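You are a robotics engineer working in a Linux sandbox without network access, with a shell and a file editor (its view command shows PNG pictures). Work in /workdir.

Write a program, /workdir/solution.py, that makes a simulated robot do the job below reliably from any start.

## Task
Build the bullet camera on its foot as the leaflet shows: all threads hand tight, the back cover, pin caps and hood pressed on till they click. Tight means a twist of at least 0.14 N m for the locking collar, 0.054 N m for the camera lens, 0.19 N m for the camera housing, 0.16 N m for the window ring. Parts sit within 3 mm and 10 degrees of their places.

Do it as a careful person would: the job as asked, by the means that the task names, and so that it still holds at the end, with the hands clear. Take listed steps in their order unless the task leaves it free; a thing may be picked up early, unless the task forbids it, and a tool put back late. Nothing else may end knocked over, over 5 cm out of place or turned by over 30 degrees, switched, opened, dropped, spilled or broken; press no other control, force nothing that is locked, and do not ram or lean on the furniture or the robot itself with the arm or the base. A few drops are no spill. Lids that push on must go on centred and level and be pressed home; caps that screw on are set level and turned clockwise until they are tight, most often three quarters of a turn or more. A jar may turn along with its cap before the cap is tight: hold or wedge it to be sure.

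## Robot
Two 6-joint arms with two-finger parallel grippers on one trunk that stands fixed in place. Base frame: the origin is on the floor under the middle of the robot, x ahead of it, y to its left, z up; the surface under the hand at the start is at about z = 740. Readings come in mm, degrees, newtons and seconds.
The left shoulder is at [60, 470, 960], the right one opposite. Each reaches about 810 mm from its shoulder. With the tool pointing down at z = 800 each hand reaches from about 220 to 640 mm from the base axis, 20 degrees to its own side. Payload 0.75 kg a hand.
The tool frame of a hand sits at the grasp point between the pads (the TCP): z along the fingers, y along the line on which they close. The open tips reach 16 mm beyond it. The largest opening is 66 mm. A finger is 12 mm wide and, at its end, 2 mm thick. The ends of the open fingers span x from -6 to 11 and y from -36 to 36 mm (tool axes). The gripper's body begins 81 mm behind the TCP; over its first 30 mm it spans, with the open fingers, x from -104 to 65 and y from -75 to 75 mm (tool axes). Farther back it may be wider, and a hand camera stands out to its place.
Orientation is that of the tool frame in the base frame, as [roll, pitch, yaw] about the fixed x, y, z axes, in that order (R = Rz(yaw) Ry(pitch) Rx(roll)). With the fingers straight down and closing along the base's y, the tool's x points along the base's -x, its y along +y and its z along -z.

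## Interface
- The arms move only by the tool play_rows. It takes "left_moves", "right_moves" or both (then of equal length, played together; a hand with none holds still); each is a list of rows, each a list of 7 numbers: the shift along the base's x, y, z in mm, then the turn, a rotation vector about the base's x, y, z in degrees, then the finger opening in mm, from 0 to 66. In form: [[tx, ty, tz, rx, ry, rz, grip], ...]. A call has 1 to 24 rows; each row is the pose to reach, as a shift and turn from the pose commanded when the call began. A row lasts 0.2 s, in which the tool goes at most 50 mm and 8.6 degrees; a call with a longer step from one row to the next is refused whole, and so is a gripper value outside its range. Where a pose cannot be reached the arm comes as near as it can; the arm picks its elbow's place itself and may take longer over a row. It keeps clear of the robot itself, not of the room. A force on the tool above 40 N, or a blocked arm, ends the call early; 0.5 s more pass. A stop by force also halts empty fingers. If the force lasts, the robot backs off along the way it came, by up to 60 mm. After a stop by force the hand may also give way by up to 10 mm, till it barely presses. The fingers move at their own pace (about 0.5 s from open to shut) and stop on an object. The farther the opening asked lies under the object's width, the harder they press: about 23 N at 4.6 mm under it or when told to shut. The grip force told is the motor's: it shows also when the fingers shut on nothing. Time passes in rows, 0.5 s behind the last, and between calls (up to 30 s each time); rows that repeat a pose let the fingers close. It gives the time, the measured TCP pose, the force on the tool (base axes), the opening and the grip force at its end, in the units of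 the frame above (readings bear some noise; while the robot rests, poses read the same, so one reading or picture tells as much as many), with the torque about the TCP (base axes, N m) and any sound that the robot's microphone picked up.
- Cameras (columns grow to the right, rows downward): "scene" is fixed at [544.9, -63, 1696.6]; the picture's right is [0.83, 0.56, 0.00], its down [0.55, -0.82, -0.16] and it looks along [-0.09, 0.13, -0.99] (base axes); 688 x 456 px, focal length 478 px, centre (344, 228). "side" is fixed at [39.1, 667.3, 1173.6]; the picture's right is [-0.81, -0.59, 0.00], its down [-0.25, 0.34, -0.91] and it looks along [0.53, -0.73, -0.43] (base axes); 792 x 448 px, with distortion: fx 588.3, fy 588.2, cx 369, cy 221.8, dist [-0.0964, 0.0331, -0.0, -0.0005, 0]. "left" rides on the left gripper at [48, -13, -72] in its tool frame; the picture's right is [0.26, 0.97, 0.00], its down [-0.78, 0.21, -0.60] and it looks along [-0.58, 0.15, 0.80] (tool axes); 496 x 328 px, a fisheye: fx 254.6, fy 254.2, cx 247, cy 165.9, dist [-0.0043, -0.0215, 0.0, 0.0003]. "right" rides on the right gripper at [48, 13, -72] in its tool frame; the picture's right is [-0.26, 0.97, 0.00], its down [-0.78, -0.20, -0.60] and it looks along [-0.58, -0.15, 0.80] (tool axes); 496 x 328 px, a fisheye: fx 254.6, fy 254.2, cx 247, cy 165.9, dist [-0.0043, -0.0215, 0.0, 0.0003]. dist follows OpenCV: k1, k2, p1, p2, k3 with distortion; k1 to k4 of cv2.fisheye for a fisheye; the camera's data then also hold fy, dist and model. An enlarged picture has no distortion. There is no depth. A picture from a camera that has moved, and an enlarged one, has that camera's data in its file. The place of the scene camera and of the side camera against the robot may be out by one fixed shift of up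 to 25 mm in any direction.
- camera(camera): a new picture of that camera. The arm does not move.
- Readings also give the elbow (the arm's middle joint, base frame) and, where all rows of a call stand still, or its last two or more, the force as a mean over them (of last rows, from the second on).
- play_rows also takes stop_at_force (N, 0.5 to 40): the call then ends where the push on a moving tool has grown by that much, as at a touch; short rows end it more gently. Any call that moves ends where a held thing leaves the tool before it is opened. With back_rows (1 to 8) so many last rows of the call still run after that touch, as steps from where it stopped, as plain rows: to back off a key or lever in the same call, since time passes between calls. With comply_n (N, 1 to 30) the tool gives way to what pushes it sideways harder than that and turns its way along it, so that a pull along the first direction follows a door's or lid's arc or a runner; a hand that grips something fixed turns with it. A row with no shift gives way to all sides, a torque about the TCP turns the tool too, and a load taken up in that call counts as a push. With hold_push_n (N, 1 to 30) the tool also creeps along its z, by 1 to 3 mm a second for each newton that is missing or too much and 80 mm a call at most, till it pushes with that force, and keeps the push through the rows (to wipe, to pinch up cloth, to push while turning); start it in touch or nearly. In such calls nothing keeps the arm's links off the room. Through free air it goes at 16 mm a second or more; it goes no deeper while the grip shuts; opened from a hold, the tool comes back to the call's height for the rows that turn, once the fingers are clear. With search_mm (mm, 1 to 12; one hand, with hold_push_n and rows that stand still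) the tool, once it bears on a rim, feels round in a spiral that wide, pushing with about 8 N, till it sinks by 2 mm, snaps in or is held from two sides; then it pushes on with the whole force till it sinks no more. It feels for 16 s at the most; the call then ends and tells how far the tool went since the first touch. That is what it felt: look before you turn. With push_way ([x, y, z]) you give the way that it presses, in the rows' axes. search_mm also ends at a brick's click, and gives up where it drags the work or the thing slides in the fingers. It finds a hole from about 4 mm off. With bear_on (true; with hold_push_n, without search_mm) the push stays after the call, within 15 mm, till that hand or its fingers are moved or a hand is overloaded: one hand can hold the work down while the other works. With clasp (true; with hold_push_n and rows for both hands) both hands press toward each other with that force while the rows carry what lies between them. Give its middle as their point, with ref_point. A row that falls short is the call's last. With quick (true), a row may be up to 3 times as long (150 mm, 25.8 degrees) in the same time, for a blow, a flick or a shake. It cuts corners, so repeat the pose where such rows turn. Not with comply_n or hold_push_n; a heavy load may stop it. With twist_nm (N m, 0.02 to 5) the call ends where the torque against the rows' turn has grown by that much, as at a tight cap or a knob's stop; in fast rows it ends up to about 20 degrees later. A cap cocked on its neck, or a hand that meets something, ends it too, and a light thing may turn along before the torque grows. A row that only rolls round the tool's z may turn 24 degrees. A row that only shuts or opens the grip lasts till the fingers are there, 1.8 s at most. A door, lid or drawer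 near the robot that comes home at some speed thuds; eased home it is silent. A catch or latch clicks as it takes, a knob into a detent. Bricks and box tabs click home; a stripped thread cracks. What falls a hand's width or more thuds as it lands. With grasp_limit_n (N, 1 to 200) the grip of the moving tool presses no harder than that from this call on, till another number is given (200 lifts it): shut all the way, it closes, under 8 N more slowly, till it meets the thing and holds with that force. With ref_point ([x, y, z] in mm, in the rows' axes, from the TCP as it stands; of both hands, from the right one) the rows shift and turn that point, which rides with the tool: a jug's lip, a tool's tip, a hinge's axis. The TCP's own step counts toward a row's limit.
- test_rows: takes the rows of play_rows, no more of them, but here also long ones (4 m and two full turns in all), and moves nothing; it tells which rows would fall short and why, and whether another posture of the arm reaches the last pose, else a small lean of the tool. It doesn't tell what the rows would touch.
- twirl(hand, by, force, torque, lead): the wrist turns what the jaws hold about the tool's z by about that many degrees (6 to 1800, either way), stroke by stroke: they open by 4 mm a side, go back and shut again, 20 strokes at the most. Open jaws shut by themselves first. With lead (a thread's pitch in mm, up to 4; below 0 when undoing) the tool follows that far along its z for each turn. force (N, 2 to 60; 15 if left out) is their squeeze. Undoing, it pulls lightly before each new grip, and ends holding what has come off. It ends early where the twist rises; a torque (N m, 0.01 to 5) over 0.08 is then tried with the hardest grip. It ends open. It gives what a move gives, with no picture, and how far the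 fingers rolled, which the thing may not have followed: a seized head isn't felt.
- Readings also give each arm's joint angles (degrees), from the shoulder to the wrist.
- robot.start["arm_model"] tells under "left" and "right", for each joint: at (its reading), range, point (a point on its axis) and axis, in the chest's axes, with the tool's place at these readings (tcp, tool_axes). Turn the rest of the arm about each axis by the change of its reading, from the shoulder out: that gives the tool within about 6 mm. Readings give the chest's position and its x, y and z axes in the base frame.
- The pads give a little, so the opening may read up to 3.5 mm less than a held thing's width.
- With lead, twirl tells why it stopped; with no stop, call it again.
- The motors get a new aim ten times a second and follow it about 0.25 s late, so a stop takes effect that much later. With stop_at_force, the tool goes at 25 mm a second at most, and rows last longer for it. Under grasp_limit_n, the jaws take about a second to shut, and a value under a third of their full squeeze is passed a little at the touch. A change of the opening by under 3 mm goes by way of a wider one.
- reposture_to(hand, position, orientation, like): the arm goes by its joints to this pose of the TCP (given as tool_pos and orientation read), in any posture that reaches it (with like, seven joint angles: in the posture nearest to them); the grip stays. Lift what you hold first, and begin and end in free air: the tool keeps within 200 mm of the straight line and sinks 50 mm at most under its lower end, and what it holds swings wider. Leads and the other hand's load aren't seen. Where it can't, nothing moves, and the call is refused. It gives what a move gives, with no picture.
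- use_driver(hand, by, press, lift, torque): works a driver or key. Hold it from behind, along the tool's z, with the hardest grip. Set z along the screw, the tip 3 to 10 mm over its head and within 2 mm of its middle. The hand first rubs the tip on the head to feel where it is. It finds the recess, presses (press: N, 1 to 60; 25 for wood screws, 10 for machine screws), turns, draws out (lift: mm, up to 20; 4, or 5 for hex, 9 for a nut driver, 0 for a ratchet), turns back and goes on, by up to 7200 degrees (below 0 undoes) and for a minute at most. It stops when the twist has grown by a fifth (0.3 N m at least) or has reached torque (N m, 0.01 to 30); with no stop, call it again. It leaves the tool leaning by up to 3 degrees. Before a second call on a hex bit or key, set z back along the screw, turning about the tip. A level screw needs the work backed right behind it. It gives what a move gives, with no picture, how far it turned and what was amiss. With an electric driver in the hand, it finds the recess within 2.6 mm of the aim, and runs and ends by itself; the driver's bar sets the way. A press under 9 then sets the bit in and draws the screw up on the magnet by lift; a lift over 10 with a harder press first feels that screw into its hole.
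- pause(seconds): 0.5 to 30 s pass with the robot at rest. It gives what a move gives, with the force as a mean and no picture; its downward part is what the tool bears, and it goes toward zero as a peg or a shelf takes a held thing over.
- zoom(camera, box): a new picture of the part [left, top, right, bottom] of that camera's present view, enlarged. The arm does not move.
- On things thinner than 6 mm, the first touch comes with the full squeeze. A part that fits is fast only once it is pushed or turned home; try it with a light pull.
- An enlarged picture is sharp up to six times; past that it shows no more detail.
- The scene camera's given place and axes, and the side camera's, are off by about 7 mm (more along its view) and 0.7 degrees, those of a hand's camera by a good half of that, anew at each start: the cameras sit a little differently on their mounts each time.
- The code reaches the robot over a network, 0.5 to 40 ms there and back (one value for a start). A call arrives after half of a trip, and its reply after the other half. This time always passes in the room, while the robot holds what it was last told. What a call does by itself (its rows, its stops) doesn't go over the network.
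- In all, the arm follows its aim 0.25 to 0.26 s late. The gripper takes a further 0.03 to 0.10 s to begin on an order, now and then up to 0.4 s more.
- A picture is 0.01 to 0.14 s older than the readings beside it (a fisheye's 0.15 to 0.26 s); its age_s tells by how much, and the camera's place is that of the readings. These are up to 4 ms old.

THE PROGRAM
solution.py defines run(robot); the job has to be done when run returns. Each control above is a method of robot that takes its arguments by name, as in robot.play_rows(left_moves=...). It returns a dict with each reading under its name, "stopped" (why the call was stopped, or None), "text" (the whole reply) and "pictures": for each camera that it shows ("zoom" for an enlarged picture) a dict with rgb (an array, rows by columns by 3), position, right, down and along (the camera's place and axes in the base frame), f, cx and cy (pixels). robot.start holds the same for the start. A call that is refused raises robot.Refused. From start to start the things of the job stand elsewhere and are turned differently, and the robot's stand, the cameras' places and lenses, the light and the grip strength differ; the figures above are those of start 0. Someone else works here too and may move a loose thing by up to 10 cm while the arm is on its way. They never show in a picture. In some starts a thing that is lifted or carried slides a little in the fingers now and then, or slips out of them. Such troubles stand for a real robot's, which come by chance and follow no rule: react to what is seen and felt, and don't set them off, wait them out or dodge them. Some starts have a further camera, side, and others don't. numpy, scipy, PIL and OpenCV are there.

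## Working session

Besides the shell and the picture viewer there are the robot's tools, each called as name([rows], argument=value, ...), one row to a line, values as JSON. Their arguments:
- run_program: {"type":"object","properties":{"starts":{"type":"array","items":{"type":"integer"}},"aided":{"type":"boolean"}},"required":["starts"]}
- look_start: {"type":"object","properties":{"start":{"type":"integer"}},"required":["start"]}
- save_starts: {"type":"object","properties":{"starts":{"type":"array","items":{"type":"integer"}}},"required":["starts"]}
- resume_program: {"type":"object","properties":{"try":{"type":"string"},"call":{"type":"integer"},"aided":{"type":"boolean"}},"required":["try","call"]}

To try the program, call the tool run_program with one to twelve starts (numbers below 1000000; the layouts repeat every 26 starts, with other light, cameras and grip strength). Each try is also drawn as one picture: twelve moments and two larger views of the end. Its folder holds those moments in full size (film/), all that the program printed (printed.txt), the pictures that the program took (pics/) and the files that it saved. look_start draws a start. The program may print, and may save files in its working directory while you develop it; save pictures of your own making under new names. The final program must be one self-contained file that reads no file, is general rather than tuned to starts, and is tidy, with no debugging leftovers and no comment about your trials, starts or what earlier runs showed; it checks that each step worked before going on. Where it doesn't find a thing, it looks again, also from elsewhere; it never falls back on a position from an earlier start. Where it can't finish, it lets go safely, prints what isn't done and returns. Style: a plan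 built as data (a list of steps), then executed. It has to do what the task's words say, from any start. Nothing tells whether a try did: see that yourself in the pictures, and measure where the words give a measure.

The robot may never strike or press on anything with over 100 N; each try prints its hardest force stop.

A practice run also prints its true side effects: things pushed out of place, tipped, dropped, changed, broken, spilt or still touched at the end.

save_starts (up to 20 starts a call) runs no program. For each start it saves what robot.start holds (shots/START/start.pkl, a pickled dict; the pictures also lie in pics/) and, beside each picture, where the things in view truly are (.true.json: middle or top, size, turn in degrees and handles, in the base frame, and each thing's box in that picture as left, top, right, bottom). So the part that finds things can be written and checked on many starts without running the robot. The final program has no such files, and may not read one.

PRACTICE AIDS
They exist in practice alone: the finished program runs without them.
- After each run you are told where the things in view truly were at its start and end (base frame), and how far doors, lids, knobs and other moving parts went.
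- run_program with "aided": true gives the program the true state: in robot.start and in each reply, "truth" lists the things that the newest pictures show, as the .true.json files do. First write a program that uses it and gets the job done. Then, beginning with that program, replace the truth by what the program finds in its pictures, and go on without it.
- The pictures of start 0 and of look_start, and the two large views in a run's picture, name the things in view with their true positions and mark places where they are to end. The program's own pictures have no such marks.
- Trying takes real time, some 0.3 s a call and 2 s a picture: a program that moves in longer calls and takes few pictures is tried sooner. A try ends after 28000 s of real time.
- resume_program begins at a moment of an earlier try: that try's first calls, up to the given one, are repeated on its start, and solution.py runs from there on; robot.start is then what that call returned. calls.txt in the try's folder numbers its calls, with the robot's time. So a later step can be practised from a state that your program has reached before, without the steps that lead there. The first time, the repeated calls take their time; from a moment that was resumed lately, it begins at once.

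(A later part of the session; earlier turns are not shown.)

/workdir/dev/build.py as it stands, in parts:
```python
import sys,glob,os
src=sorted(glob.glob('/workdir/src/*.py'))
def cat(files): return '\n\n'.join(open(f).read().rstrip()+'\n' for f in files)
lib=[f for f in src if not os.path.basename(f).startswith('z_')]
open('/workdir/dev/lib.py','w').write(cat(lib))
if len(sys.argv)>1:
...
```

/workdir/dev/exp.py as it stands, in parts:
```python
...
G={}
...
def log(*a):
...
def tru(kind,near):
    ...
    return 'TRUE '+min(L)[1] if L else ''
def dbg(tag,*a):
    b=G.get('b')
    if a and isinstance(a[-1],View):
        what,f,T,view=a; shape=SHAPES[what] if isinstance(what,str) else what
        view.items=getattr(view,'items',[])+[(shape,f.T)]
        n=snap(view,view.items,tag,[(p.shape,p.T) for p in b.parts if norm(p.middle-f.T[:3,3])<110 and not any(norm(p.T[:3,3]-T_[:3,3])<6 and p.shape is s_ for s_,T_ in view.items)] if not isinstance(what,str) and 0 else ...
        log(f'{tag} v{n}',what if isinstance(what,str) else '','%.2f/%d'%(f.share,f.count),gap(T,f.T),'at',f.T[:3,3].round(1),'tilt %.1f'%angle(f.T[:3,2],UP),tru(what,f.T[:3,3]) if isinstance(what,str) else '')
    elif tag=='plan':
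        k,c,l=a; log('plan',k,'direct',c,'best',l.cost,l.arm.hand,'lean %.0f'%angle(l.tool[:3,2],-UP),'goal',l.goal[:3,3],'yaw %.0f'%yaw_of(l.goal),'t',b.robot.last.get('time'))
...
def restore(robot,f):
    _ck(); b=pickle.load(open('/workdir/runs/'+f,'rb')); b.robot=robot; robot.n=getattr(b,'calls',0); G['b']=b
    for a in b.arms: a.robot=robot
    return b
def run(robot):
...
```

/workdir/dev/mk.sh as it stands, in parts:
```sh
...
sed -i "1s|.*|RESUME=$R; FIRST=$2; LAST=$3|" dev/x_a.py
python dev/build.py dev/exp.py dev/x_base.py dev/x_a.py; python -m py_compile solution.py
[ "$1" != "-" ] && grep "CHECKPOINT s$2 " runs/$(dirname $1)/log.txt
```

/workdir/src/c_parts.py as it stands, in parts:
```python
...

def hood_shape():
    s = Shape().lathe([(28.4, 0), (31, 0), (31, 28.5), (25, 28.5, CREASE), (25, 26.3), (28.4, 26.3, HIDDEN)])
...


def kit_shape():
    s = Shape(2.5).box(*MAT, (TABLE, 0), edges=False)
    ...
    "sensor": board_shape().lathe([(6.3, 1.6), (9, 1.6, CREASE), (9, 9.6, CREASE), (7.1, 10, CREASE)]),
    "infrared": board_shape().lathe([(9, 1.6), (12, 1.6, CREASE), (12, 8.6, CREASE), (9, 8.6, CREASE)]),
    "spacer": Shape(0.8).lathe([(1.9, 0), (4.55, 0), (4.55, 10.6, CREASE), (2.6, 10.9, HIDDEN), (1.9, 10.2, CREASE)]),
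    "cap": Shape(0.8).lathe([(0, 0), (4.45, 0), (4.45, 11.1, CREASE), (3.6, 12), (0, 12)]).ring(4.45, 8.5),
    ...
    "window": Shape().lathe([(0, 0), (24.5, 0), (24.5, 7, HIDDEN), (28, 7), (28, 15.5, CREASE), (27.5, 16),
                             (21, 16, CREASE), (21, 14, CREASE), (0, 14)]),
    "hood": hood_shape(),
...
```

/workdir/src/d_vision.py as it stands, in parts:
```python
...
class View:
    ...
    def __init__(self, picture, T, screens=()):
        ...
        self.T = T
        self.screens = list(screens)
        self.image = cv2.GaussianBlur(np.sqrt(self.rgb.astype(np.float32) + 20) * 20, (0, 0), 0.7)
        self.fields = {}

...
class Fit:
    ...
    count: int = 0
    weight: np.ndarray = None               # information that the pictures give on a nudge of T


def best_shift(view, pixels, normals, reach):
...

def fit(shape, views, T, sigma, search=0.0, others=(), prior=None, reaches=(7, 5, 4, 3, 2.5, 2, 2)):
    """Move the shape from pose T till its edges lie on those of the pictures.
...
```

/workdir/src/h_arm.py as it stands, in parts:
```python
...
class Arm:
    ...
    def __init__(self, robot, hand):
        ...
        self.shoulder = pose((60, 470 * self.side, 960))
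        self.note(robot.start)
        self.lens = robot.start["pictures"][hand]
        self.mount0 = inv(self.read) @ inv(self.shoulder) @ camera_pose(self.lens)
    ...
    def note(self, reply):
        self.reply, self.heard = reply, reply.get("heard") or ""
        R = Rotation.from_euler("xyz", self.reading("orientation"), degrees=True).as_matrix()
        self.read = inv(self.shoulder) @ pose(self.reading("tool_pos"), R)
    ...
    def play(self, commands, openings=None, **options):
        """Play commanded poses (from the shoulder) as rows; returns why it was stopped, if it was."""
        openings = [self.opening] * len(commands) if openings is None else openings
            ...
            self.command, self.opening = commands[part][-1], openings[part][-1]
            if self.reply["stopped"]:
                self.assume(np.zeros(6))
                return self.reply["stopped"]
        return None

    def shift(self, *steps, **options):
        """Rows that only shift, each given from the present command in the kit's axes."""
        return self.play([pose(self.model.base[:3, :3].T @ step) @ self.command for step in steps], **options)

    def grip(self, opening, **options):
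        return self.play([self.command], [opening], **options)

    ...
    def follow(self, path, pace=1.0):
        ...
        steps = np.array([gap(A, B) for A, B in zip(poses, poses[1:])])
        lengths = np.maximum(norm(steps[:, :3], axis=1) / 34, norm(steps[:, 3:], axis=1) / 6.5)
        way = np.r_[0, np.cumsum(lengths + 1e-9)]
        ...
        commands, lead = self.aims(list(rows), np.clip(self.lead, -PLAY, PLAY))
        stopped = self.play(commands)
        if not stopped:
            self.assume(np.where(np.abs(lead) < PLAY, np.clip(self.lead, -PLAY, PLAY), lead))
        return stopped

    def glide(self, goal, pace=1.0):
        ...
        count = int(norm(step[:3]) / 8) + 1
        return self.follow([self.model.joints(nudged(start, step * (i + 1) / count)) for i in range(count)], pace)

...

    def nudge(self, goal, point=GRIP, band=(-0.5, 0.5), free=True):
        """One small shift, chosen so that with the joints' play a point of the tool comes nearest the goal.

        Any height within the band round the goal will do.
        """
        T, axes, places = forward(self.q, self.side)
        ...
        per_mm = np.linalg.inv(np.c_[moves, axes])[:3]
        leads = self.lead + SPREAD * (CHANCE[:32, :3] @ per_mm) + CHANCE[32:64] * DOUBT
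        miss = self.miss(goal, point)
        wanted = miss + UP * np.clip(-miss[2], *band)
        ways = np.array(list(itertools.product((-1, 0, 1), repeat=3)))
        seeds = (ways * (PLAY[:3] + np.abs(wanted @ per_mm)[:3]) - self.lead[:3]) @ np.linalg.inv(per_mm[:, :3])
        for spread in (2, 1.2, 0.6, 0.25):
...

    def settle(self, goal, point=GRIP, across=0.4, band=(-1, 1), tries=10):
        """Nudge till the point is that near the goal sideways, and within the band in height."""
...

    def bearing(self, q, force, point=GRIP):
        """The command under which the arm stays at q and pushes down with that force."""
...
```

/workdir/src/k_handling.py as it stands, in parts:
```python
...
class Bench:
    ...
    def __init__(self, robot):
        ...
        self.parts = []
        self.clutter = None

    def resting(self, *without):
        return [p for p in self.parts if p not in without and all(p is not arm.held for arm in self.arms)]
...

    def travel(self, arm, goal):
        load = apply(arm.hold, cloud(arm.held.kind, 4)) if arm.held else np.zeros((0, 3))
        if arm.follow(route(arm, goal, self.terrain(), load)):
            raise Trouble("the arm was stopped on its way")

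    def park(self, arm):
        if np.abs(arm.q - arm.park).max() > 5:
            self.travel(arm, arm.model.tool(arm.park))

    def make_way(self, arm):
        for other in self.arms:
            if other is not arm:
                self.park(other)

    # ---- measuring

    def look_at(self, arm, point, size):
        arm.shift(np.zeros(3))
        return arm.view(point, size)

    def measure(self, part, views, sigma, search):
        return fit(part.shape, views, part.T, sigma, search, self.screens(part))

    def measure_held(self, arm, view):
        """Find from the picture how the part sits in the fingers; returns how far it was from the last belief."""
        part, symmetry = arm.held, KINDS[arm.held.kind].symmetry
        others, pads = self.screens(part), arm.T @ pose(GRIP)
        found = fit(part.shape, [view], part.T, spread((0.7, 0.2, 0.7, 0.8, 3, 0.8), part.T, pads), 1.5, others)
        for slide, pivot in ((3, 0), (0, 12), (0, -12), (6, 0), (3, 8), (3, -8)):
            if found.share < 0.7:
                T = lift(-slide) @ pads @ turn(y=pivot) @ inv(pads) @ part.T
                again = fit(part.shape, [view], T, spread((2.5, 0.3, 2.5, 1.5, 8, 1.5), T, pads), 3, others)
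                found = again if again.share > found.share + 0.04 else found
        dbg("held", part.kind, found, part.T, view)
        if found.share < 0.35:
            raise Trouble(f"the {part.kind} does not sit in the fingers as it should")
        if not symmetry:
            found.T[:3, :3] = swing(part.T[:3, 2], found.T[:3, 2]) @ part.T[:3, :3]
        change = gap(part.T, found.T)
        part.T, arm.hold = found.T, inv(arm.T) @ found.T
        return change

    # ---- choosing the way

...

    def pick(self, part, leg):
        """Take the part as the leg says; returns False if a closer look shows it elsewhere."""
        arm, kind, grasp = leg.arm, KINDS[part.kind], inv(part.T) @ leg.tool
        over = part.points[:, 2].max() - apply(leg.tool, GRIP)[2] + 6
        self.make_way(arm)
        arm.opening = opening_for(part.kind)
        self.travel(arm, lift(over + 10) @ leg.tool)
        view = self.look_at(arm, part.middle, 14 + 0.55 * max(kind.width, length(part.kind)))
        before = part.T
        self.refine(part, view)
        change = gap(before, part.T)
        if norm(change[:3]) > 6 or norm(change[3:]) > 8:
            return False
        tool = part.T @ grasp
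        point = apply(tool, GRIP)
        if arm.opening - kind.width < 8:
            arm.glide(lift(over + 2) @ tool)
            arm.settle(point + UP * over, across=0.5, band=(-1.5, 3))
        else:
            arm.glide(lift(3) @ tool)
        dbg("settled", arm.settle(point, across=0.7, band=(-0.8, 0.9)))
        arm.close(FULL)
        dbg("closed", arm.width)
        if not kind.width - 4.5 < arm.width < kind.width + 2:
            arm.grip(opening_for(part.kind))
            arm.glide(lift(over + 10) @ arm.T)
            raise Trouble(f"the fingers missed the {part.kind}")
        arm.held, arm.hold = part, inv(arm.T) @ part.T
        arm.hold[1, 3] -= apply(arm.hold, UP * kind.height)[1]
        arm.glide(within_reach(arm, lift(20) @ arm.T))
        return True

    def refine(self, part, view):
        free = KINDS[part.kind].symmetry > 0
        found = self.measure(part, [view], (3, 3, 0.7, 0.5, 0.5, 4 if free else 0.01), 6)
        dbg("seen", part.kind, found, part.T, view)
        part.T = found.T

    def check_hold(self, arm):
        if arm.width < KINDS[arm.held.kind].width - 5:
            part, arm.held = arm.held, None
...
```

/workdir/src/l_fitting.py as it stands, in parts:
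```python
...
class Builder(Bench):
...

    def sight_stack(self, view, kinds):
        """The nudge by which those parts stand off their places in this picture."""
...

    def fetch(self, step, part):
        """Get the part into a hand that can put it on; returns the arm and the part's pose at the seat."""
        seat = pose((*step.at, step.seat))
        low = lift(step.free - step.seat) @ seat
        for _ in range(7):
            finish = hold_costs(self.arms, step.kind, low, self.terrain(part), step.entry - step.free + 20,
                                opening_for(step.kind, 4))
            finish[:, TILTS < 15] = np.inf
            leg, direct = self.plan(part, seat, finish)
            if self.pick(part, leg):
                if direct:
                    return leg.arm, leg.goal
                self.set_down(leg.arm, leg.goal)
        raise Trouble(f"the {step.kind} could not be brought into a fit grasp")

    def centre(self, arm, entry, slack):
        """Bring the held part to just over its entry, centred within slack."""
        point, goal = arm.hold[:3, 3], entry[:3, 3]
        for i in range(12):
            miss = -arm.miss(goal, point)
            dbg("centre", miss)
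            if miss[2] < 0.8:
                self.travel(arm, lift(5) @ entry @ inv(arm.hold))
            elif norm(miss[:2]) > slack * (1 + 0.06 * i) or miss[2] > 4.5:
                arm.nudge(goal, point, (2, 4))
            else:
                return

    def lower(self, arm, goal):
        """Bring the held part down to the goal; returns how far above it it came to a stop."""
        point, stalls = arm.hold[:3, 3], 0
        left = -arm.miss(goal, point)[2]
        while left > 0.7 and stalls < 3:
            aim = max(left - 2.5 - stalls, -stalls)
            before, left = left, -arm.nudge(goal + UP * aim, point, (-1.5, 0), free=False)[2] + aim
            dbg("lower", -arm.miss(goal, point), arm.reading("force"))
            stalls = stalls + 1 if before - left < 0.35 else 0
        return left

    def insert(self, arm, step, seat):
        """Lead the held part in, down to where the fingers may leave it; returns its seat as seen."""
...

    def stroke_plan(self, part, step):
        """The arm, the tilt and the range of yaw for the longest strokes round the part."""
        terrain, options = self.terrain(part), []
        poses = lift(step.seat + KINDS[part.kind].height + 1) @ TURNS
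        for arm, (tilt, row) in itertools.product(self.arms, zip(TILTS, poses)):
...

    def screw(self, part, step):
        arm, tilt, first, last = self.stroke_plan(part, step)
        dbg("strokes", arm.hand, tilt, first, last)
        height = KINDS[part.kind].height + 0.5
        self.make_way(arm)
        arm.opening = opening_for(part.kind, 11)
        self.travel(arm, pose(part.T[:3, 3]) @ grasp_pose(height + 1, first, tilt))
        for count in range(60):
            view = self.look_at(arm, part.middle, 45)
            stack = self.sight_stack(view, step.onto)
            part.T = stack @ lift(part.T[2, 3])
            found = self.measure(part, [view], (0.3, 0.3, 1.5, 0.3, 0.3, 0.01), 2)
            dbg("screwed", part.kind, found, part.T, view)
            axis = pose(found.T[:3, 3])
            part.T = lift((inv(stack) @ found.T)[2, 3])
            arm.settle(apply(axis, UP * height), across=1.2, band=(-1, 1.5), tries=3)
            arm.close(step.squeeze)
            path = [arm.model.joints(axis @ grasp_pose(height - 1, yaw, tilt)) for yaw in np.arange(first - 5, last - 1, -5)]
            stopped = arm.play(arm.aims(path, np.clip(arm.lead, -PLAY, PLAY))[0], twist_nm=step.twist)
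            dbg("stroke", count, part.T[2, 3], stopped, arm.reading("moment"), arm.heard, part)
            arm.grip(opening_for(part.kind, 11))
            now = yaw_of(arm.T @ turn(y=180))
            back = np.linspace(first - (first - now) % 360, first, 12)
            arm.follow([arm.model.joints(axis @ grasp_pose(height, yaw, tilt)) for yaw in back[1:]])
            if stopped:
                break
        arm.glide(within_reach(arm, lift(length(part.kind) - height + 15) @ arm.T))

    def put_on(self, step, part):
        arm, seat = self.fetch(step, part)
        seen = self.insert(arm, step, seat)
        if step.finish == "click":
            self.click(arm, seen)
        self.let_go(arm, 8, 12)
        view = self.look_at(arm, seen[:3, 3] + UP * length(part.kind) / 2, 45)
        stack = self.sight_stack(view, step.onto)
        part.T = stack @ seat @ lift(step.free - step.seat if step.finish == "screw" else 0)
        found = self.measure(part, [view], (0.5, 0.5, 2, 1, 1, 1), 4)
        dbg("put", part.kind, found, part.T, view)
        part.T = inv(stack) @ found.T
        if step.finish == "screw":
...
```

View /tmp/a.png

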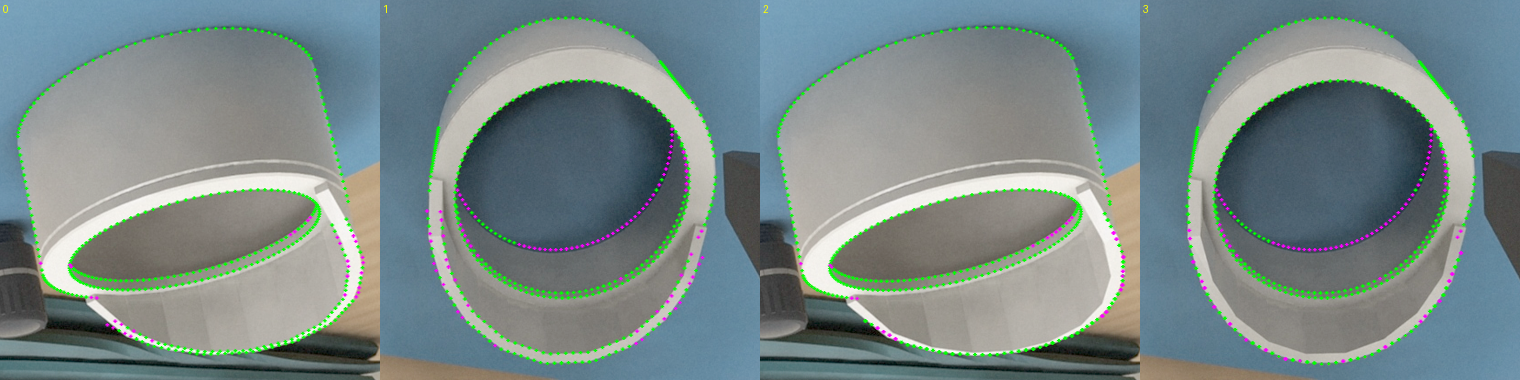

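```bash
cd /workdir; python - <<'E'
s=open('src/c_parts.py').read()
a=s.index('def hood_shape'); b=s.index('def kit_shape')
s=s[:a]+'''def infrared_shape():
    s = board_shape().lathe([(9, 1.6), (12, 1.6, CREASE), (12, 8.6, CREASE), (9, 8.6, CREASE)])
    for a in np.radians([middle + off for middle in (0, 180) for off in (-50, -25, 0, 25, 50)]):
        s.lathe([(*corner, HIDDEN) for corner in tube(2.5, 1.6, 7)], (17 * np.cos(a), 17 * np.sin(a)))
    return s


def hood_shape():
    s = Shape().lathe([(28.7, 0), (31.25, 0), (31.25, 28.5), (25.65, 28.5, CREASE), (25.65, 26.3), (28.7, 26.3, HIDDEN)])
    arc = np.radians(np.linspace(-84, 84, 9))
    rim = np.c_[np.cos(arc), np.sin(arc), 0 * arc]
    top = 32.8, 40.3, 44.3, 46.6, 47.2, 46.6, 44.3, 40.3, 32.8
    for i in range(8):
        s.block([r * rim[j] + UP * z for r in (28.9, 31.2) for j in (i, i + 1) for z in (28.5, top[j] - 0.1)])
        for r, side in ((31.4, 1), (28.7, -1)):
            s.line(*(r * rim[j] + UP * top[j] for j in (i, i + 1)), (side * unit(rim[i] + rim[i + 1]), UP))
    return s


'''+s[b:]
s=s.replace('''board_shape().lathe([(9, 1.6), (12, 1.6, CREASE), (12, 8.6, CREASE), (9, 8.6, CREASE)]),''','infrared_shape(),')
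s=s.replace("(4.55, 0), (4.55, 10.6, CREASE), (2.6, 10.9, HIDDEN), (1.9, 10.2, CREASE)","(4.65, 0), (4.65, 10.7, CREASE), (2.6, 11, HIDDEN), (1.95, 10.3, CREASE)").replace("[(1.9, 0), (4.65","[(1.95, 0), (4.65")
s=s.replace("(21, 16, CREASE), (21, 14, CREASE)","(21.2, 16, CREASE), (21.2, 14, CREASE)")
open('src/c_parts.py','w').write(s)
E
python dev/build.py; python dev/mont.py /tmp/a.png 5 0.46 $(for i in $(seq 1 25); do echo shots/$i/pics/000_scene.png; done)
```

```text
(no output)
```

View /tmp/a.png

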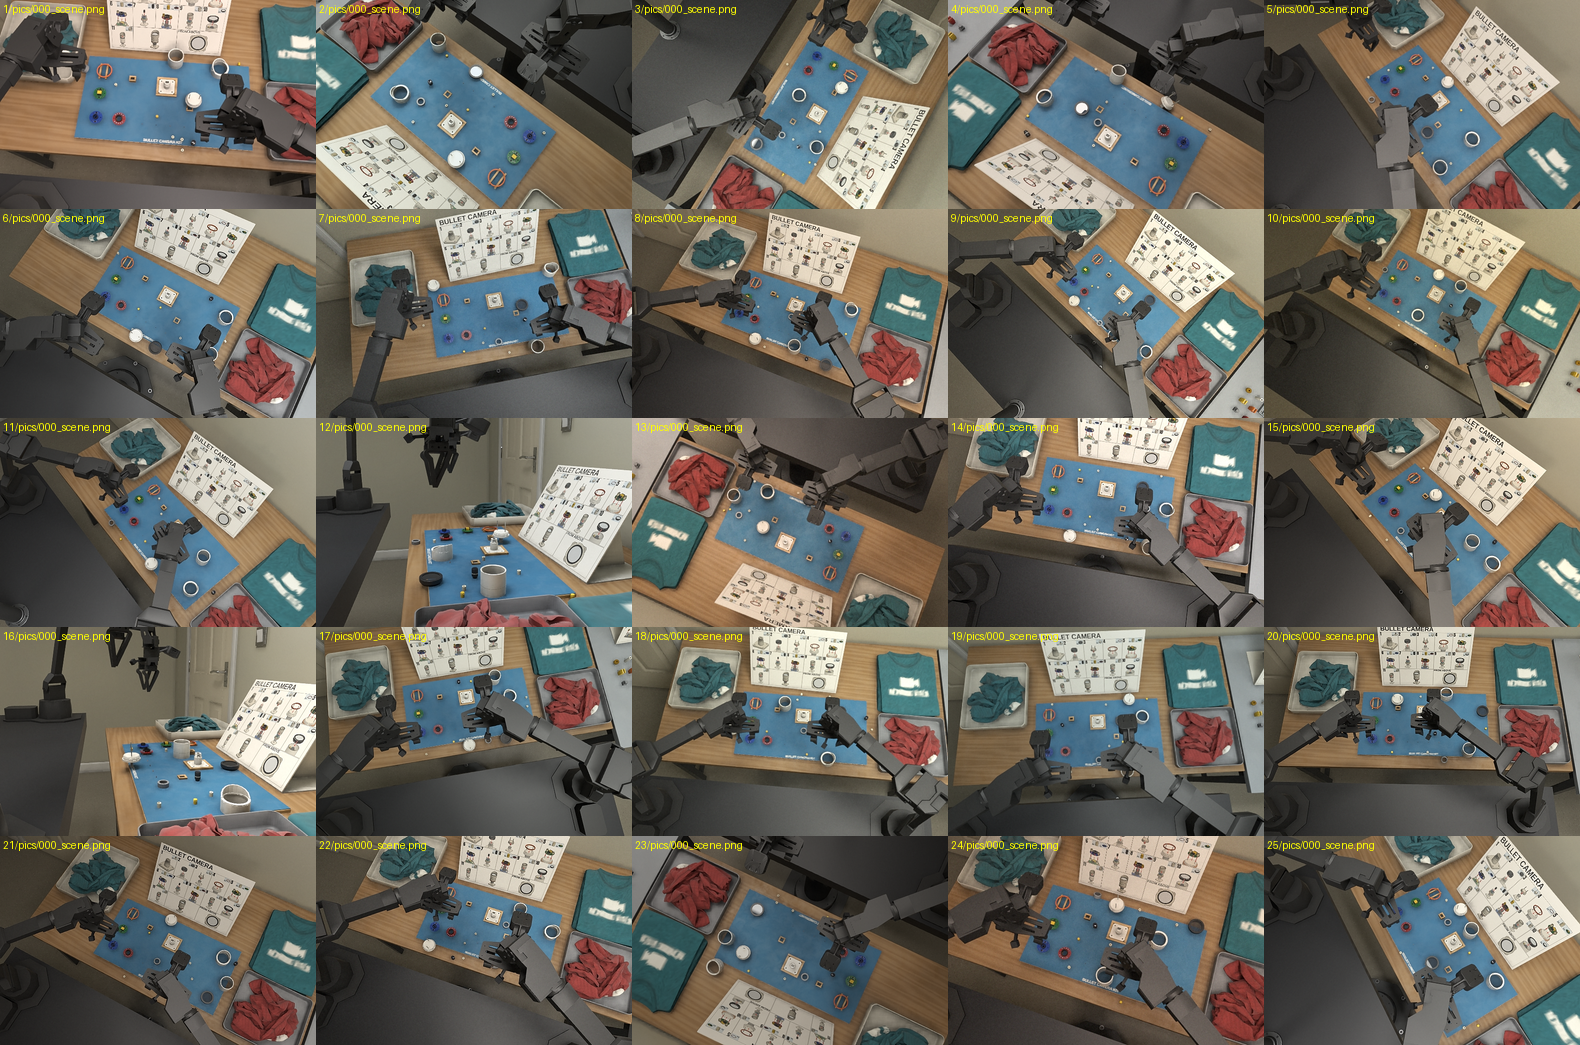

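```bash
cd /workdir; cat > /tmp/t3.py <<'E'
import sys; sys.path.insert(0,"/workdir/dev")
from lead2 import *
allr=[]
for run,hand,seg in (('027_start21','left',1),('027_start21','right',0),('027_start9','left',1),('027_start9','left',0)):
    D,E,Tq,res=solve(run,hand,seg,False); cur=[]
    for d,e,t in zip(D,E,Tq):
        if abs(d['rows'][:,3:6]).max()>1e-6:
            if len(cur)>=6: allr.append(np.array(cur))
            cur=[]; continue
        if abs(d['rows'][:,:3]).max()<1e-6: continue
        T,ax,pl=forward(d['q'],d['side']); pm=np.linalg.inv(np.c_[np.radians(np.cross(ax,T[:3,3]-pl)),ax])[:3]
        s=norm(pm[:,4]); cur.append(((e[4]+.75*t[4])/s,s,d['q'][2],d['rows'][-1,:3]@pm[:,4]/s,d['n'],(e[0]+.35*t[0])/norm(pm[:,0])))
for a in allr:
    print(int(a[0,4]),'J3 %.0f s %.2f'%(a[0,2],a[0,1]),'r',(a[:,0]).round(1)); print('      step',a[:,3].round(1))
for lag in (1,2,3,5): print(lag,np.sqrt(np.mean(np.concatenate([(a[lag:,0]-a[:-lag,0])**2 for a in allr]))/2))
E
python /tmp/t3.py | sed 's/  */ /g' | cut -c1-170
```

```text
162 J3 56 s 0.23 r [ 1.2 0.2 -0.5 0.2 0.8 1.3 1.2 1.1 1.4 1.3 1.7 0.8 1. 0.9 1.4 1.1 0.2 0.9]
 step [ 3.1 -0.2 2.6 -2.1 1.5 0.4 -1.3 0.4 -0.2 0.9 0.2 0.3 -5.1 -2.6 1. -4.1 -2.5 -1.7]
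199 J3 59 s 0.26 r [-0.3 0. 0.6 0.3 0.7 0.5 0.4 0.3 0.3 0.8]
 step [-6.1 5.7 1.3 -0.3 -3.6 -0.8 -0.7 0.5 -1.3 -3.2]
226 J3 42 s 0.35 r [ 1.8 1.7 1.3 1. 0.4 0.7 1.3 1. 0.1 -0.1 0.5 0.9 0.5 0.4 0.3 0.6 0.7 0.6 0.6 0.7 0.8 0.5]
 step [ 9.8 1.3 0.2 0. 0.2 -2.1 1.3 -0.2 -1.7 -0.7 -0.3 0.7 -2.3 -2.3 -2.2 -0.5 -2.3 -2.7 -0.6 -0.4 0.1 -2.9]
308 J3 50 s 0.31 r [ 2.9 2.8 2. 1.7 1.7 1.4 -0.5 0.2 -0.2 0.5 -0.3 -0.2 -0.4 -0.2 -0.4 -0.1 0.3 0.1 -0.2 0.1]
 step [ 6.2 1.4 -1. 0.7 1.1 0.5 -2.6 1.9 -2.7 1.5 -0.2 0.2 -2.8 -1.2 -1.4 -1.2 -0.5 -3.3 -2.1 0.4]
353 J3 54 s 0.26 r [2.3 1.8 1.7 1.8 2. 1. 1.1 0.7 1.3 1. 1.2 1.2]
 step [ 1.8 -2.4 -1.3 1.2 0. -0.5 -1.6 -1.2 -1.6 1.4 1.9 -0.8]
416 J3 42 s 0.37 r [-0.3 0.1 -0.3 0.2 -0.3 -0.6 -1.1 -0.7]
 step [ 1. -1. -1.3 -1. -0.8 -0.4 -2.1 -0.5]
270 J3 49 s 0.31 r [-0.9 0.4 -0.3 0.2 0.2 -0.1 -0. -0.7 -0.2 0.4 -1. 0.3 0.1 -0.6 0.1 0.5 -0. -0. -0.1]
 step [-1.7 3.6 -0.5 -0.9 -0.8 -0.3 0. -0.3 -0.2 1.1 -2.7 0.2 -1.4 -3.1 1.1 -0.2 0. -0.1 -0.6]
383 J3 54 s 0.28 r [ 0.6 1.2 0.9 0.1 -0.5 0.5 0.5 1.1 -0. -0.1 -0.3]
 step [ 2.2 0.4 -3.8 -5.7 -1. -0.6 -1.9 5.7 -2.1 0.5 -0.4]
447 J3 29 s 0.62 r [-0.1 -0.5 -0.3 -0.5 -0.2 -0.1]
 step [ 1.8 -0.1 0.4 0.4 -0. -0.4]
459 J3 32 s 0.54 r [1.6 0.3 0.7 0.7 0.7 0.5 0.6 0.7 0.6 0.3 1. ]
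 step [-4.6 -2.6 1. 0.1 -0.1 0.2 -0.5 -0.7 -0.4 -0.2 0.2]
480 J3 39 s 0.40 r [1.7 1. 1.3 1.6 2.1 2.6]
 step [-0.5 4.9 0.9 -0.2 -0.9 -1.5]
172 J3 55 s 0.28 r [ 0.6 0.1 0.2 0.1 0.2 0.2 0.3 0.5 0.1 0.4 0.6 0.9 -0.2 0.7 -0.1 0.4 0.5 0.3]
 step [-0.3 -0.8 0.2 -0.1 0. -0.4 0.2 5.9 -1.2 0.3 0.3 -0.2 -2.5 1.5 -0.8 -0.3 -0.4 0.1]
196 J3 53 s 0.29 r [ 0.3 -0.3 -0.3 -0.4 -0.4 -0.4 0. -0.4 0.3 -0.2 0.5 0.3 -0.5 0.2 0.1 -0.8 -0.3 -0.9 0.2 0.5 0.6]
 step [ 4.8 -0.3 -0.3 -0.5 -0.3 -0.4 6. 2.1 0.2 0.3 0.9 -0.1 -2.7 2.6 -4.4 -2.5 -0.5 -1.9 -0.1 -1.9 -2.2]
223 J3 59 s 0.26 r [0.5 0.8 0.8 1.6 1.6 2. ]
 step [-4.4 0.6 -0. 0. -0.3 -0.3]
230 J3 59 s 0.26 r [1. 1.2 0.6 0.7 0.9 1. ]
 step [-0.6 0.4 -1.7 -1.5 -0.4 -0.3]
242 J3 63 s 0.24 r [1.8 2.2 1.9 1.8 1.8 1.7]
 step [-2.4 8.2 -2.5 0.8 -0.4 -0.1]
249 J3 63 s 0.24 r [2.1 1.5 2. 1.8 1.7 2.2 2.3]
 step [ 2.3 -1.2 -4.1 -1.4 -2. -0.9 0.4]
53 J3 56 s 0.27 r [1.9 1.4 1.9 1.8 2. 1.6 0.7 1.4 1.5 1.4 1.8 1.2 1. 0.9 1.4 1.3 1.5 0.9]
 step [-2. 0.4 7.4 1.3 -0.1 0.6 -2.6 3.1 -0.4 0.1 0.2 0. -3.6 -2. 2.7 -5. 0.3 -0.4]
1 0.3496329551944863
2 0.4004836192787947
3 0.45888214201302585
5 0.49446633219584485
```

```bash
cd /workdir; python - <<'E'
def sub(f,a,b,n=1):
    s=open(f).read(); assert a in s,(f,a); open(f,'w').write(s.replace(a,b,n))
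def between(f,a,b,new):
    s=open(f).read(); i=s.index(a); j=s.index(b,i) if b else len(s); open(f,'w').write(s[:i]+new+s[j:])
f='src/d_vision.py'
sub(f,"        self.screens = list(screens)\n","        self.screens = list(screens)\n        self.slop = 0.001, 0.001            # how far the camera may be off, across and along the line of sight\n")
sub(f,"    weight: np.ndarray = None               # information that the pictures give on a nudge of T\n",
"    weight: np.ndarray = None               # information that the pictures give on a nudge of T\n    shifts: np.ndarray = None               # how far the shape seems off T in each picture\n")
between(f,"def fit(shape",None,'''def edge_equations(view, T, points, tangents, reach, search):
    """What one picture says of a nudge of T: normal equations, and how many points lie on edges."""
    points = apply(T, points)
    pixels, normals = view.normals(points, tangents @ T[:3, :3].T)
    if reach is None:
        shift, _ = best_shift(view, pixels, normals, min(90, search * view.scale(points.mean(0))))
        offsets, trust, good = normals @ shift, np.full(len(points), 0.3), 0
    else:
        offsets, clear = view.offsets(pixels, normals, reach)
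        trust = clear / (1 + (offsets / (0.35 * reach)) ** 2) ** 2 / (0.5 * reach) ** 2
        good = ((clear > 0) & (np.abs(offsets) < 1.3)).sum()
    slope = ((view.pixels(points + 0.01 * np.eye(3)[:, None]) - pixels) * normals).sum(2).T * 100
    J = np.c_[slope, np.radians(np.cross(points - T[:3, 3], slope))]
    trust = trust * min(1.0, 150 / len(points)) * 2
    return J.T @ (J * trust[:, None]), J.T @ (offsets * trust), good


def fit(shape, views, T, sigma, search=0.0, others=(), prior=None, reaches=(7, 5, 4, 3, 2.5, 2, 2)):
    """Move the shape from pose T till its edges lie on those of the pictures.

    sigma (spreads or a covariance) tells how sure the prior pose (T unless given) is along and about
    the outer axes; search is how far, in mm, the shape may lie from T across the line of sight.
    """
    prior = T if prior is None else prior
    stiff = np.linalg.inv(sigma if np.ndim(sigma) == 2 else np.diag(np.square(sigma)))
    shifts = np.zeros((len(views), 3))
    for i, reach in enumerate((None,) * (search > 0) + tuple(reaches)):
        if i < 2 or i % 3 == 0:
            edges = [view.edges_of(shape, pose(shift) @ T, others)[:2] for view, shift in zip(views, shifts)]
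        weight, pull, good, count, kept = np.zeros((6, 6)), np.zeros(6), 0, 0, []
        for view, shift, (points, tangents) in zip(views, shifts, edges):
            if len(points) >= 6:
                W, p, hits = edge_equations(view, pose(shift) @ T, points, tangents, reach, search)
                along = np.outer(*[unit(T[:3, 3] - view.T[:3, 3])] * 2)
                firm = (np.eye(3) - along) / view.slop[0] ** 2 + along / view.slop[1] ** 2
                give, rest = np.linalg.inv(W[:3, :3] + firm), p[:3] - firm @ shift
                weight += W - W[:, :3] @ give @ W[:3]
                pull += p - W[:, :3] @ give @ rest
                good, count = good + hits, count + len(points)
                kept.append((shift, give, rest, W[:3]))
        step = np.linalg.solve(weight + stiff, pull + stiff @ gap(T, prior))
        for shift, give, rest, W in kept:
            shift += give @ (rest - W @ step)
        T = nudged(T, step)
    return Fit(T, good / max(count, 1), count, weight, shifts)
''')

f='src/h_arm.py'
sub(f,'''        self.reply, self.heard = reply, reply.get("heard") or ""
''','''        self.reply = reply
        self.heard += reply.get("heard") or ""
''')
sub(f,"        self.note(robot.start)\n","        self.heard = \"\"\n        self.note(robot.start)\n")
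sub(f,'''            if self.reply["stopped"]:
                self.assume(np.zeros(6))
                return self.reply["stopped"]
        return None
''','''            if self.reply["stopped"]:
                self.assume(np.zeros(6))
            if self.held and (self.width < KINDS[self.held.kind].width - 5 or "left the tool" in (self.reply["stopped"] or "")):
                part, self.held = self.held, None
                raise Lost(f"the {part.kind} left the fingers")
            if self.reply["stopped"]:
                raise Trouble(f"the {self.hand} arm was stopped")
''')
sub(f,'"""Play commanded poses (from the shoulder) as rows; returns why it was stopped, if it was."""','"""Play commanded poses (from the shoulder) as rows."""')
sub(f,"        return self.play([pose(self.model","        self.play([pose(self.model")
sub(f,"        return self.play([self.command]","        self.play([self.command]")
sub(f,"        return self.follow([self.model.joints(nudged","        self.follow([self.model.joints(nudged")
sub(f,'''        stopped = self.play(commands)
        if not stopped:
            self.assume(np.where(np.abs(lead) < PLAY, np.clip(self.lead, -PLAY, PLAY), lead))
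        return stopped
''','''        commands[-2] = commands[-2] @ turn(z=2 * self.side * np.copysign(1, lead[5]))  # too small a last turn is ignored
        self.play(commands)
        self.assume(np.where(np.abs(lead) < PLAY, np.clip(self.lead, -PLAY, PLAY), lead))
''')
sub(f,"norm(steps[:, 3:], axis=1) / 6.5)","norm(steps[:, 3:], axis=1) / 6.5)")
sub(f,'''band=(-0.5, 0.5), free=True):''','''band=(-0.5, 0.5), free=True, touching=False):''')
sub(f,'''        Any height within the band round the goal will do.
''','''        Any height within the band round the goal will do. In free air the joints' answer corrects their
        leads; in touch, what they have beyond their play is taken to bear on the work.
''')
sub(f,'''        leads = self.lead + SPREAD * (CHANCE[:32, :3] @ per_mm) + CHANCE[32:64] * DOUBT
        miss = self.miss(goal, point)
''','''        lead = np.clip(self.lead, -PLAY, PLAY) if touching else self.lead
        leads = lead + SPREAD * (CHANCE[:32, :3] @ per_mm) + CHANCE[32:64] * DOUBT
        miss = self.miss(goal, point) - UP * ((self.lead - lead) @ moves)[2]
''')
sub(f,"[:3]) - self.lead[:3]) @","[:3]) - lead[:3]) @")
between(f,"    def settle(","    def bearing(",'''    def settle(self, goal, point=GRIP, across=0.4, band=(-1, 1), tries=14):
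        """Nudge till the point is that near the goal sideways, and within the band in height."""
        for i in range(tries + 1):
            miss = self.miss(goal, point)
            if norm(miss[:2]) < across * (1 + 0.06 * i) and band[0] - 0.03 * i < -miss[2] < band[1] + 0.03 * i:
                dbg("settled", i, -miss)
                return True
            if i < tries:
                self.nudge(goal, point, np.add(band, (0.5, -0.5)))
        dbg("unsettled", -miss)
        return False

''')

f='src/k_handling.py'
between(f,"    def travel(","    # ---- choosing the way",'''    def travel(self, arm, goal):
        load = apply(arm.hold, cloud(arm.held.kind, 4)) if arm.held else np.zeros((0, 3))
        arm.follow(route(arm, goal, self.terrain(), load))

    def bring(self, arm, goal):
        if np.abs(arm.q - arm.model.joints(goal)).max() > 4:
            self.travel(arm, goal)

    def other(self, arm):
        return self.arms[arm is self.arms[0]]

    def make_way(self, arm, point):
        """Park the other arm, unless it stands well clear of a hand at that point."""
        other = self.other(arm)
        if norm((other.T[:3, 3] - point)[:2]) < 260:
            self.bring(other, other.model.tool(other.park))

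    def watch(self, arm):
        """Have the other hand look at the foot from the side."""
        other, point = self.other(arm), self.site[:3, 3] + 80 * UP
        other.opening = WIDEST
        self.bring(other, eye_pose(other, point, 290, heading(other, point), 19))

    # ---- measuring

    def look_at(self, arm, point, size):
        arm.shift(np.zeros(3))
        return arm.view(point, size)

    def measure(self, part, views, sigma, search):
        return fit(part.shape, views, part.T, sigma, search, self.screens(part))

    def measure_held(self, arm, views):
        """Find from pictures how the part sits in the fingers; returns how far it was from the last belief."""
        part, symmetry = arm.held, KINDS[arm.held.kind].symmetry
        others, pads = self.screens(part), arm.T @ pose(GRIP)
        found = fit(part.shape, views, part.T, spread((0.8, 0.3, 0.8, 0.8, 2, 0.8), part.T, pads), 2, others)
        for slide, pivot in ((3, 0), (0, 12), (0, -12), (6, 0), (3, 8), (3, -8), (0, 25), (0, -25)):
            if found.share < 0.7:
                T = lift(-slide) @ pads @ turn(y=pivot) @ inv(pads) @ part.T
                again = fit(part.shape, views, T, spread((2.5, 0.4, 2.5, 2, 8, 2), T, pads), 3, others)
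                found = again if again.share > found.share + 0.04 else found
        dbg("held", part.kind, found, part.T, views)
        if found.share < 0.35:
            raise Trouble(f"the {part.kind} does not sit in the fingers as it should")
        if not symmetry:
            found.T[:3, :3] = swing(part.T[:3, 2], found.T[:3, 2]) @ part.T[:3, :3]
        change = gap(part.T, found.T)
        part.T, arm.hold = found.T, inv(arm.T) @ found.T
        return change

''')
sub(f,"        self.clutter = None\n","        self.clutter = None\n        self.site = pose()                  # where the foot stands\n")
between(f,"    def pick(",None,'''    def pick(self, part, leg):
        """Take the part as the leg says; returns False if a closer look shows it elsewhere."""
        arm, kind, grasp = leg.arm, KINDS[part.kind], inv(part.T) @ leg.tool
        over = part.points[:, 2].max() - apply(leg.tool, GRIP)[2] + 6
        self.make_way(arm, part.middle)
        arm.opening = opening_for(part.kind)
        self.travel(arm, lift(over + 10) @ leg.tool)
        view = self.look_at(arm, part.middle, 14 + 0.55 * max(kind.width, length(part.kind)))
        before = part.T
        self.refine(part, view)
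        change = gap(before, part.T)
        if norm(change[:3]) > 6 or norm(change[3:]) > 8:
            return False
        tool = part.T @ grasp
        point = apply(tool, GRIP)
        if arm.opening - kind.width < 11:
            arm.glide(lift(over + 3) @ tool)
            arm.settle(point + UP * over, across=0.6, band=(-1.5, 3))
            arm.lower(point + 3 * UP)
        else:
            arm.glide(lift(4) @ tool)
        if arm.settle(point, across=0.8, band=(-0.9, 0.9)):
            arm.close(FULL)
            dbg("closed", arm.width)
        if not kind.width - 4 < arm.width < kind.width + 1:
            arm.grip(opening_for(part.kind))
            arm.glide(lift(over + 10) @ arm.T)
            return False
        arm.held, arm.hold = part, inv(arm.T) @ part.T
        arm.hold[1, 3] -= apply(arm.hold, UP * kind.height)[1]
        arm.glide(within_reach(arm, lift(20) @ arm.T))
        return True

    def refine(self, part, view):
        free = KINDS[part.kind].symmetry > 0
        found = self.measure(part, [view], (3, 3, 0.7, 0.5, 0.5, 4 if free else 0.01), 6)
        dbg("seen", part.kind, found, part.T, [view])
        part.T = found.T

    def let_go(self, arm, spare, rise):
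        part, arm.held = arm.held, None
        part.T = arm.T @ arm.hold
        arm.grip(opening_for(part.kind, spare))
        arm.glide(within_reach(arm, lift(rise) @ arm.T))

    def set_down(self, arm, goal):
        part = arm.held
        self.make_way(arm, goal[:3, 3])
        self.travel(arm, lift(14) @ goal @ inv(arm.hold))
        middle = apply(arm.T @ arm.hold, UP * length(part.kind) / 2)
        self.measure_held(arm, [self.look_at(arm, middle, 16 + 0.55 * max(KINDS[part.kind].width, length(part.kind)))])
        arm.glide(lift(5) @ goal @ inv(arm.hold))
        point = arm.hold[:3, 3]
        arm.lower(np.r_[apply(arm.T, point)[:2], goal[2, 3]], point)
        self.let_go(arm, 16, length(part.kind) - KINDS[part.kind].height + 15)
        part.T = pose((*part.T[:2, 3], goal[2, 3]), swing(part.T[:3, 2], goal[:3, 2]) @ part.T[:3, :3])
''')
sub('src/h_arm.py',"    def bearing(",'''    def lower(self, goal, point=GRIP, sweep=0.0, tries=3):
        """Come down to the goal, feeling sweep to all sides where it sticks; returns the height that is left."""
        left, stalls = -self.miss(goal, point)[2], 0
        across = np.degrees(np.arctan2(*self.T[1::-1, 1]))
        for _ in range(60):
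            if left < 0.7 or stalls > tries:
                break
            aside = sweep * rot(UP * (across + 160 * stalls))[:, 0] * (stalls > 0)
            depth = 1.3 + 1.5 * stalls / tries if stalls else min(left, 2.5)
            self.nudge(goal + aside + UP * (left - depth), point, (-1, 0), free=False, touching=stalls > 0)
            before, left = left, -self.miss(goal, point)[2]
            dbg("lower", stalls, -self.miss(goal, point), self.reading("force"))
            stalls = stalls + 1 if before - left < 0.35 + 0.2 * (stalls > 0) else 0
        return left

    def bearing(''')

f='src/l_fitting.py'
between(f,"    def sight_stack(","    def fetch(",'''    def sight_stack(self, arm, step, point, size):
        """Look at a point near the foot with both hands; returns the pictures and the foot's pose for this arm."""
        own, side = views = [self.look_at(arm, point, size), self.other(arm).view(point, size + 6)]
        side.screens += own.screens
        side.slop = 2.5, 2.5
        parts, shape = self.fitted(*step.onto), Shape()
        for part in parts:
            shape.include(part.shape, inv(parts[-1].T) @ part.T)
        for search in (4, 10):
            found = fit(shape, views, parts[-1].T, (search / 3, search / 3, 0.8, 0.4, 0.4, 1), search, self.screens(*parts))
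            if found.share > 0.6:
                break
        side.T = pose(-found.shifts[1]) @ side.T
        own.slop = side.slop = 0.03, 1.2
        dbg("stack", shape, found, parts[-1].T, views)
        if found.share < 0.4:
            raise Trouble("the camera's body is not where it was")
        seen = found.T @ inv(parts[-1].T) @ self.site
        site = pose((*seen[:2, 3], 0)) @ turn(z=yaw_of(seen))
        for part in self.parts:
            if part.fitted:
                part.T = site @ inv(self.site) @ part.T
        self.site = site
        return views, seen

    def sight_placed(self, arm, step, part, search):
        """Look at a part that rests on the camera; returns the foot's pose, and the part's pose on the foot."""
        relative = inv(self.site) @ part.T
        views, foot = self.sight_stack(arm, step, part.middle - UP * 10, 48)
        part.T = foot @ relative
        turning = 2 if KINDS[part.kind].symmetry else 0.01
        found = self.measure(part, views, (0.8, 0.8, 2, 2, 2, turning), search)
        dbg("placed", part.kind, found, part.T, views)
        if found.share < 0.4:
            raise Trouble(f"the {part.kind} is not where it was put")
        part.T = self.site @ inv(foot) @ found.T
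        return foot, inv(foot) @ found.T

''')
between(f,"    def fetch(","    def stroke_plan(",'''    def fetch(self, step, part):
        """Get the part into a hand that can put it on; returns the arm and the part's seat on the foot."""
        seat = self.site @ pose((*step.at, step.seat))
        low = lift(step.free - step.seat) @ seat
        for _ in range(8):
            finish = hold_costs(self.arms, step.kind, low, self.terrain(part), step.entry - step.free + 20,
                                opening_for(step.kind, 4))
            finish[:, TILTS < 15] = np.inf
            leg, direct = self.plan(part, seat, finish)
            if self.pick(part, leg):
                if direct:
                    return leg.arm, inv(self.site) @ leg.goal
                self.set_down(leg.arm, leg.goal)
        raise Trouble(f"the {step.kind} could not be brought into a fit grasp")

    def hover(self, arm, step, seat):
        """Hold the part level over its entry; returns the pose of its seat as seen."""
        part, goal = arm.held, self.site @ seat
        for _ in range(4):
            self.travel(arm, lift(step.entry - step.seat + 12) @ goal @ inv(arm.hold))
            views, foot = self.sight_stack(arm, step, goal[:3, 3] + UP * (step.entry - step.seat), 32 + 0.4 * length(part.kind))
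            self.measure_held(arm, views)
            goal = foot @ seat
            if norm(gap(part.T, goal)[3:]) < 1.8 + 0.4 * _:
                break
        return goal

    def insert(self, arm, step, seat):
        """Lead the held part in, down to where the fingers may leave it; returns the pose of its seat as seen."""
        part = arm.held
        self.watch(arm)
        for _ in range(7):
            goal = self.hover(arm, step, seat)
            point, entry = arm.hold[:3, 3], goal[:3, 3] + UP * (step.entry - step.seat)
            arm.settle(entry + 7 * UP, point, across=1.5, band=(-3, 6), tries=5)
            arm.settle(entry + 3 * UP, point, across=step.slack, band=(-1.5, 1.5))
            left = arm.lower(goal[:3, 3] + UP * (step.free - step.seat), point, sweep=1.2, tries=8)
            views, foot = self.sight_stack(arm, step, apply(arm.T, point), 48)
            self.measure_held(arm, views)
            off = gap(foot @ seat, part.T)
            dbg("inserted", left, off)
            if off[2] < min(step.free + 2, step.entry - 2) - step.seat and norm(off[:2]) < 2.5 and norm(off[3:5]) < 7:
                return foot @ seat
            arm.glide(lift(step.entry - step.seat - off[2] + 8) @ arm.T)
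        raise Trouble(f"the {step.kind} does not go in")

    def click(self, arm, goal):
        """Press the held part straight down till it is heard to catch."""
        point = arm.hold[:3, 3]
        for force in (3, 6, 9, 12, 16, 20, 24):
            if "snap" not in arm.heard:
                q = arm.model.joints(pose(arm.miss(goal[:3, 3], point) * (1, 1, 0)) @ arm.T)
                arm.play([arm.bearing(q, force)] * 3)
                dbg("press", force, -arm.miss(goal[:3, 3], point), arm.reading("force"), arm.heard)
        arm.play([arm.bearing(arm.q, 0)] * 2)

''')
sub(f,"poses = lift(step.seat + KINDS[part.kind].height + 1) @ TURNS","poses = pose(self.site[:3, 3]) @ lift(step.seat + KINDS[part.kind].height) @ TURNS")
between(f,"    def screw(",None,'''    def screw(self, part, step):
        """Turn the part in strokes till it sinks no more and the fingers slip on it."""
        arm, tilt, first, last = self.stroke_plan(part, step)
        dbg("strokes", arm.hand, tilt, first, last)
        kind, heights, trims = KINDS[part.kind], [], np.zeros((2, 3))
        yaws = np.linspace(first, last, (first - last) // 7 + 2)

        def arc(point, trim, way):
            shares = np.linspace(0, 1, len(yaws))[:, None]
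            poses = [pose(point + shift) @ grasp_pose(0, yaw, tilt) for yaw, shift in zip(yaws[::way], shares * trim)]
            return list(arm.model.joints(np.array(poses[1:])))

        self.watch(arm)
        arm.opening = opening_for(part.kind, 9)
        self.travel(arm, pose(part.T[:3, 3]) @ grasp_pose(kind.height + 3, first, tilt))
        while len(heights) < 3 or heights[-3] - heights[-1] > step.pitch * (first - last) / 500:
            foot, placed = self.sight_placed(arm, step, part, 2)
            heights.append(placed[2, 3])
            part.T = self.site @ lift(placed[2, 3])
            point = apply(foot @ placed, UP * kind.height)
            dbg("arrived", -arm.miss(point), trims[1])
            if len(heights) > 1:
                trims[1] += 0.5 * np.clip(arm.miss(point), -3, 3)
            if len(heights) > 60 or not arm.settle(point, across=1.3, band=(-1.2, 1.2)):
                raise Trouble(f"the fingers cannot turn the {part.kind}")
            arm.close(step.squeeze)
            if abs(arm.width - kind.width) > 3.5:
                raise Trouble(f"the fingers missed the {part.kind}")
            arm.play(arm.aims(arc(point, trims[0] - UP, 1), np.clip(arm.lead, -PLAY, PLAY))[0])
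            dbg("stroke", len(heights), heights[-1], arm.width, -arm.miss(point), arm.reading("moment"), part)
            trims[0] = np.clip(trims[0] + 0.5 * arm.miss(point) * (1, 1, 0), -4, 4)
            arm.grip(opening_for(part.kind, 9))
            arm.follow(arc(point, trims[1], -1), pace=1.2)
        arm.glide(within_reach(arm, lift(length(part.kind) - kind.height + 15) @ arm.T))
        if abs(heights[-1] - step.seat) > 1.5:
            raise Trouble(f"the {part.kind} does not run down its thread")

    def put_on(self, step, part):
        arm, seat = self.fetch(step, part)
        arm.heard = ""
        goal = self.insert(arm, step, seat)
        if step.finish == "click":
            self.click(arm, goal)
        self.let_go(arm, 8, 14)
        part.T = self.site @ seat @ lift(step.free - step.seat if step.finish == "screw" else 0)
        _, placed = self.sight_placed(arm, step, part, 4)
        if step.finish == "screw":
            self.screw(part, step)
        elif norm(gap(placed, seat)[:3]) > 2.5:
            raise Trouble(f"the {part.kind} is not down on its seat")
        part.T, part.fitted = self.site @ seat, True
''')

f='dev/exp.py'
between(f,"def dbg(","    elif tag=='plan'",'''def dbg(tag,*a):
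    b=G.get('b')
    if a and isinstance(a[-1],list) and a[-1] and isinstance(a[-1][0],View):
        what,f,T,views=a; shape=SHAPES[what] if isinstance(what,str) else what; ns=[]
        for view,sh in zip(views,f.shifts):
            view.items=getattr(view,'items',[])+[(shape,f.T if tag=='stack' else pose(sh)@f.T)]; ns.append(snap(view,view.items,tag))
        log(f'{tag} v{ns[0]}',what if isinstance(what,str) else '','%.2f/%d'%(f.share,f.count),gap(T,f.T).round(1),'at',f.T[:3,3].round(1),'tilt %.1f'%angle(f.T[:3,2],UP),tru(what,f.T[:3,3]) if isinstance(what,str) else f.shifts[-1].round(1))
''')
sub(f,"    for a in b.arms: a.robot=robot\n    return b","    for a in b.arms: a.robot=robot; a.heard=''\n    b.site=getattr(b,'site',pose())\n    return b")
E
cat > dev/x_b.py <<'E'
def run2(robot):
    b=restore(robot,'027_start9/ck_s1.pkl'); step=PLAN[1]; log('=====',1)
    part=[p for p in b.parts if p.kind=='cover'][0]
    arm,seat=b.fetch(step,part)
    import dataclasses
    step=dataclasses.replace(step,free=35.5)
    for k in range(6):
        log('--- trial',k)
        b.insert(arm,step,seat)
        for z in (39,43): arm.nudge(np.r_[b.site[:2,3],z],arm.hold[:3,3],(0,2))
        arm.glide(lift(25)@arm.T)
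E
python dev/build.py dev/exp.py dev/x_base.py dev/x_b.py; python -m py_compile solution.py; python -m pyflakes solution.py 2>&1 | head
```

```text
python3.13: No module named pyflakes
```

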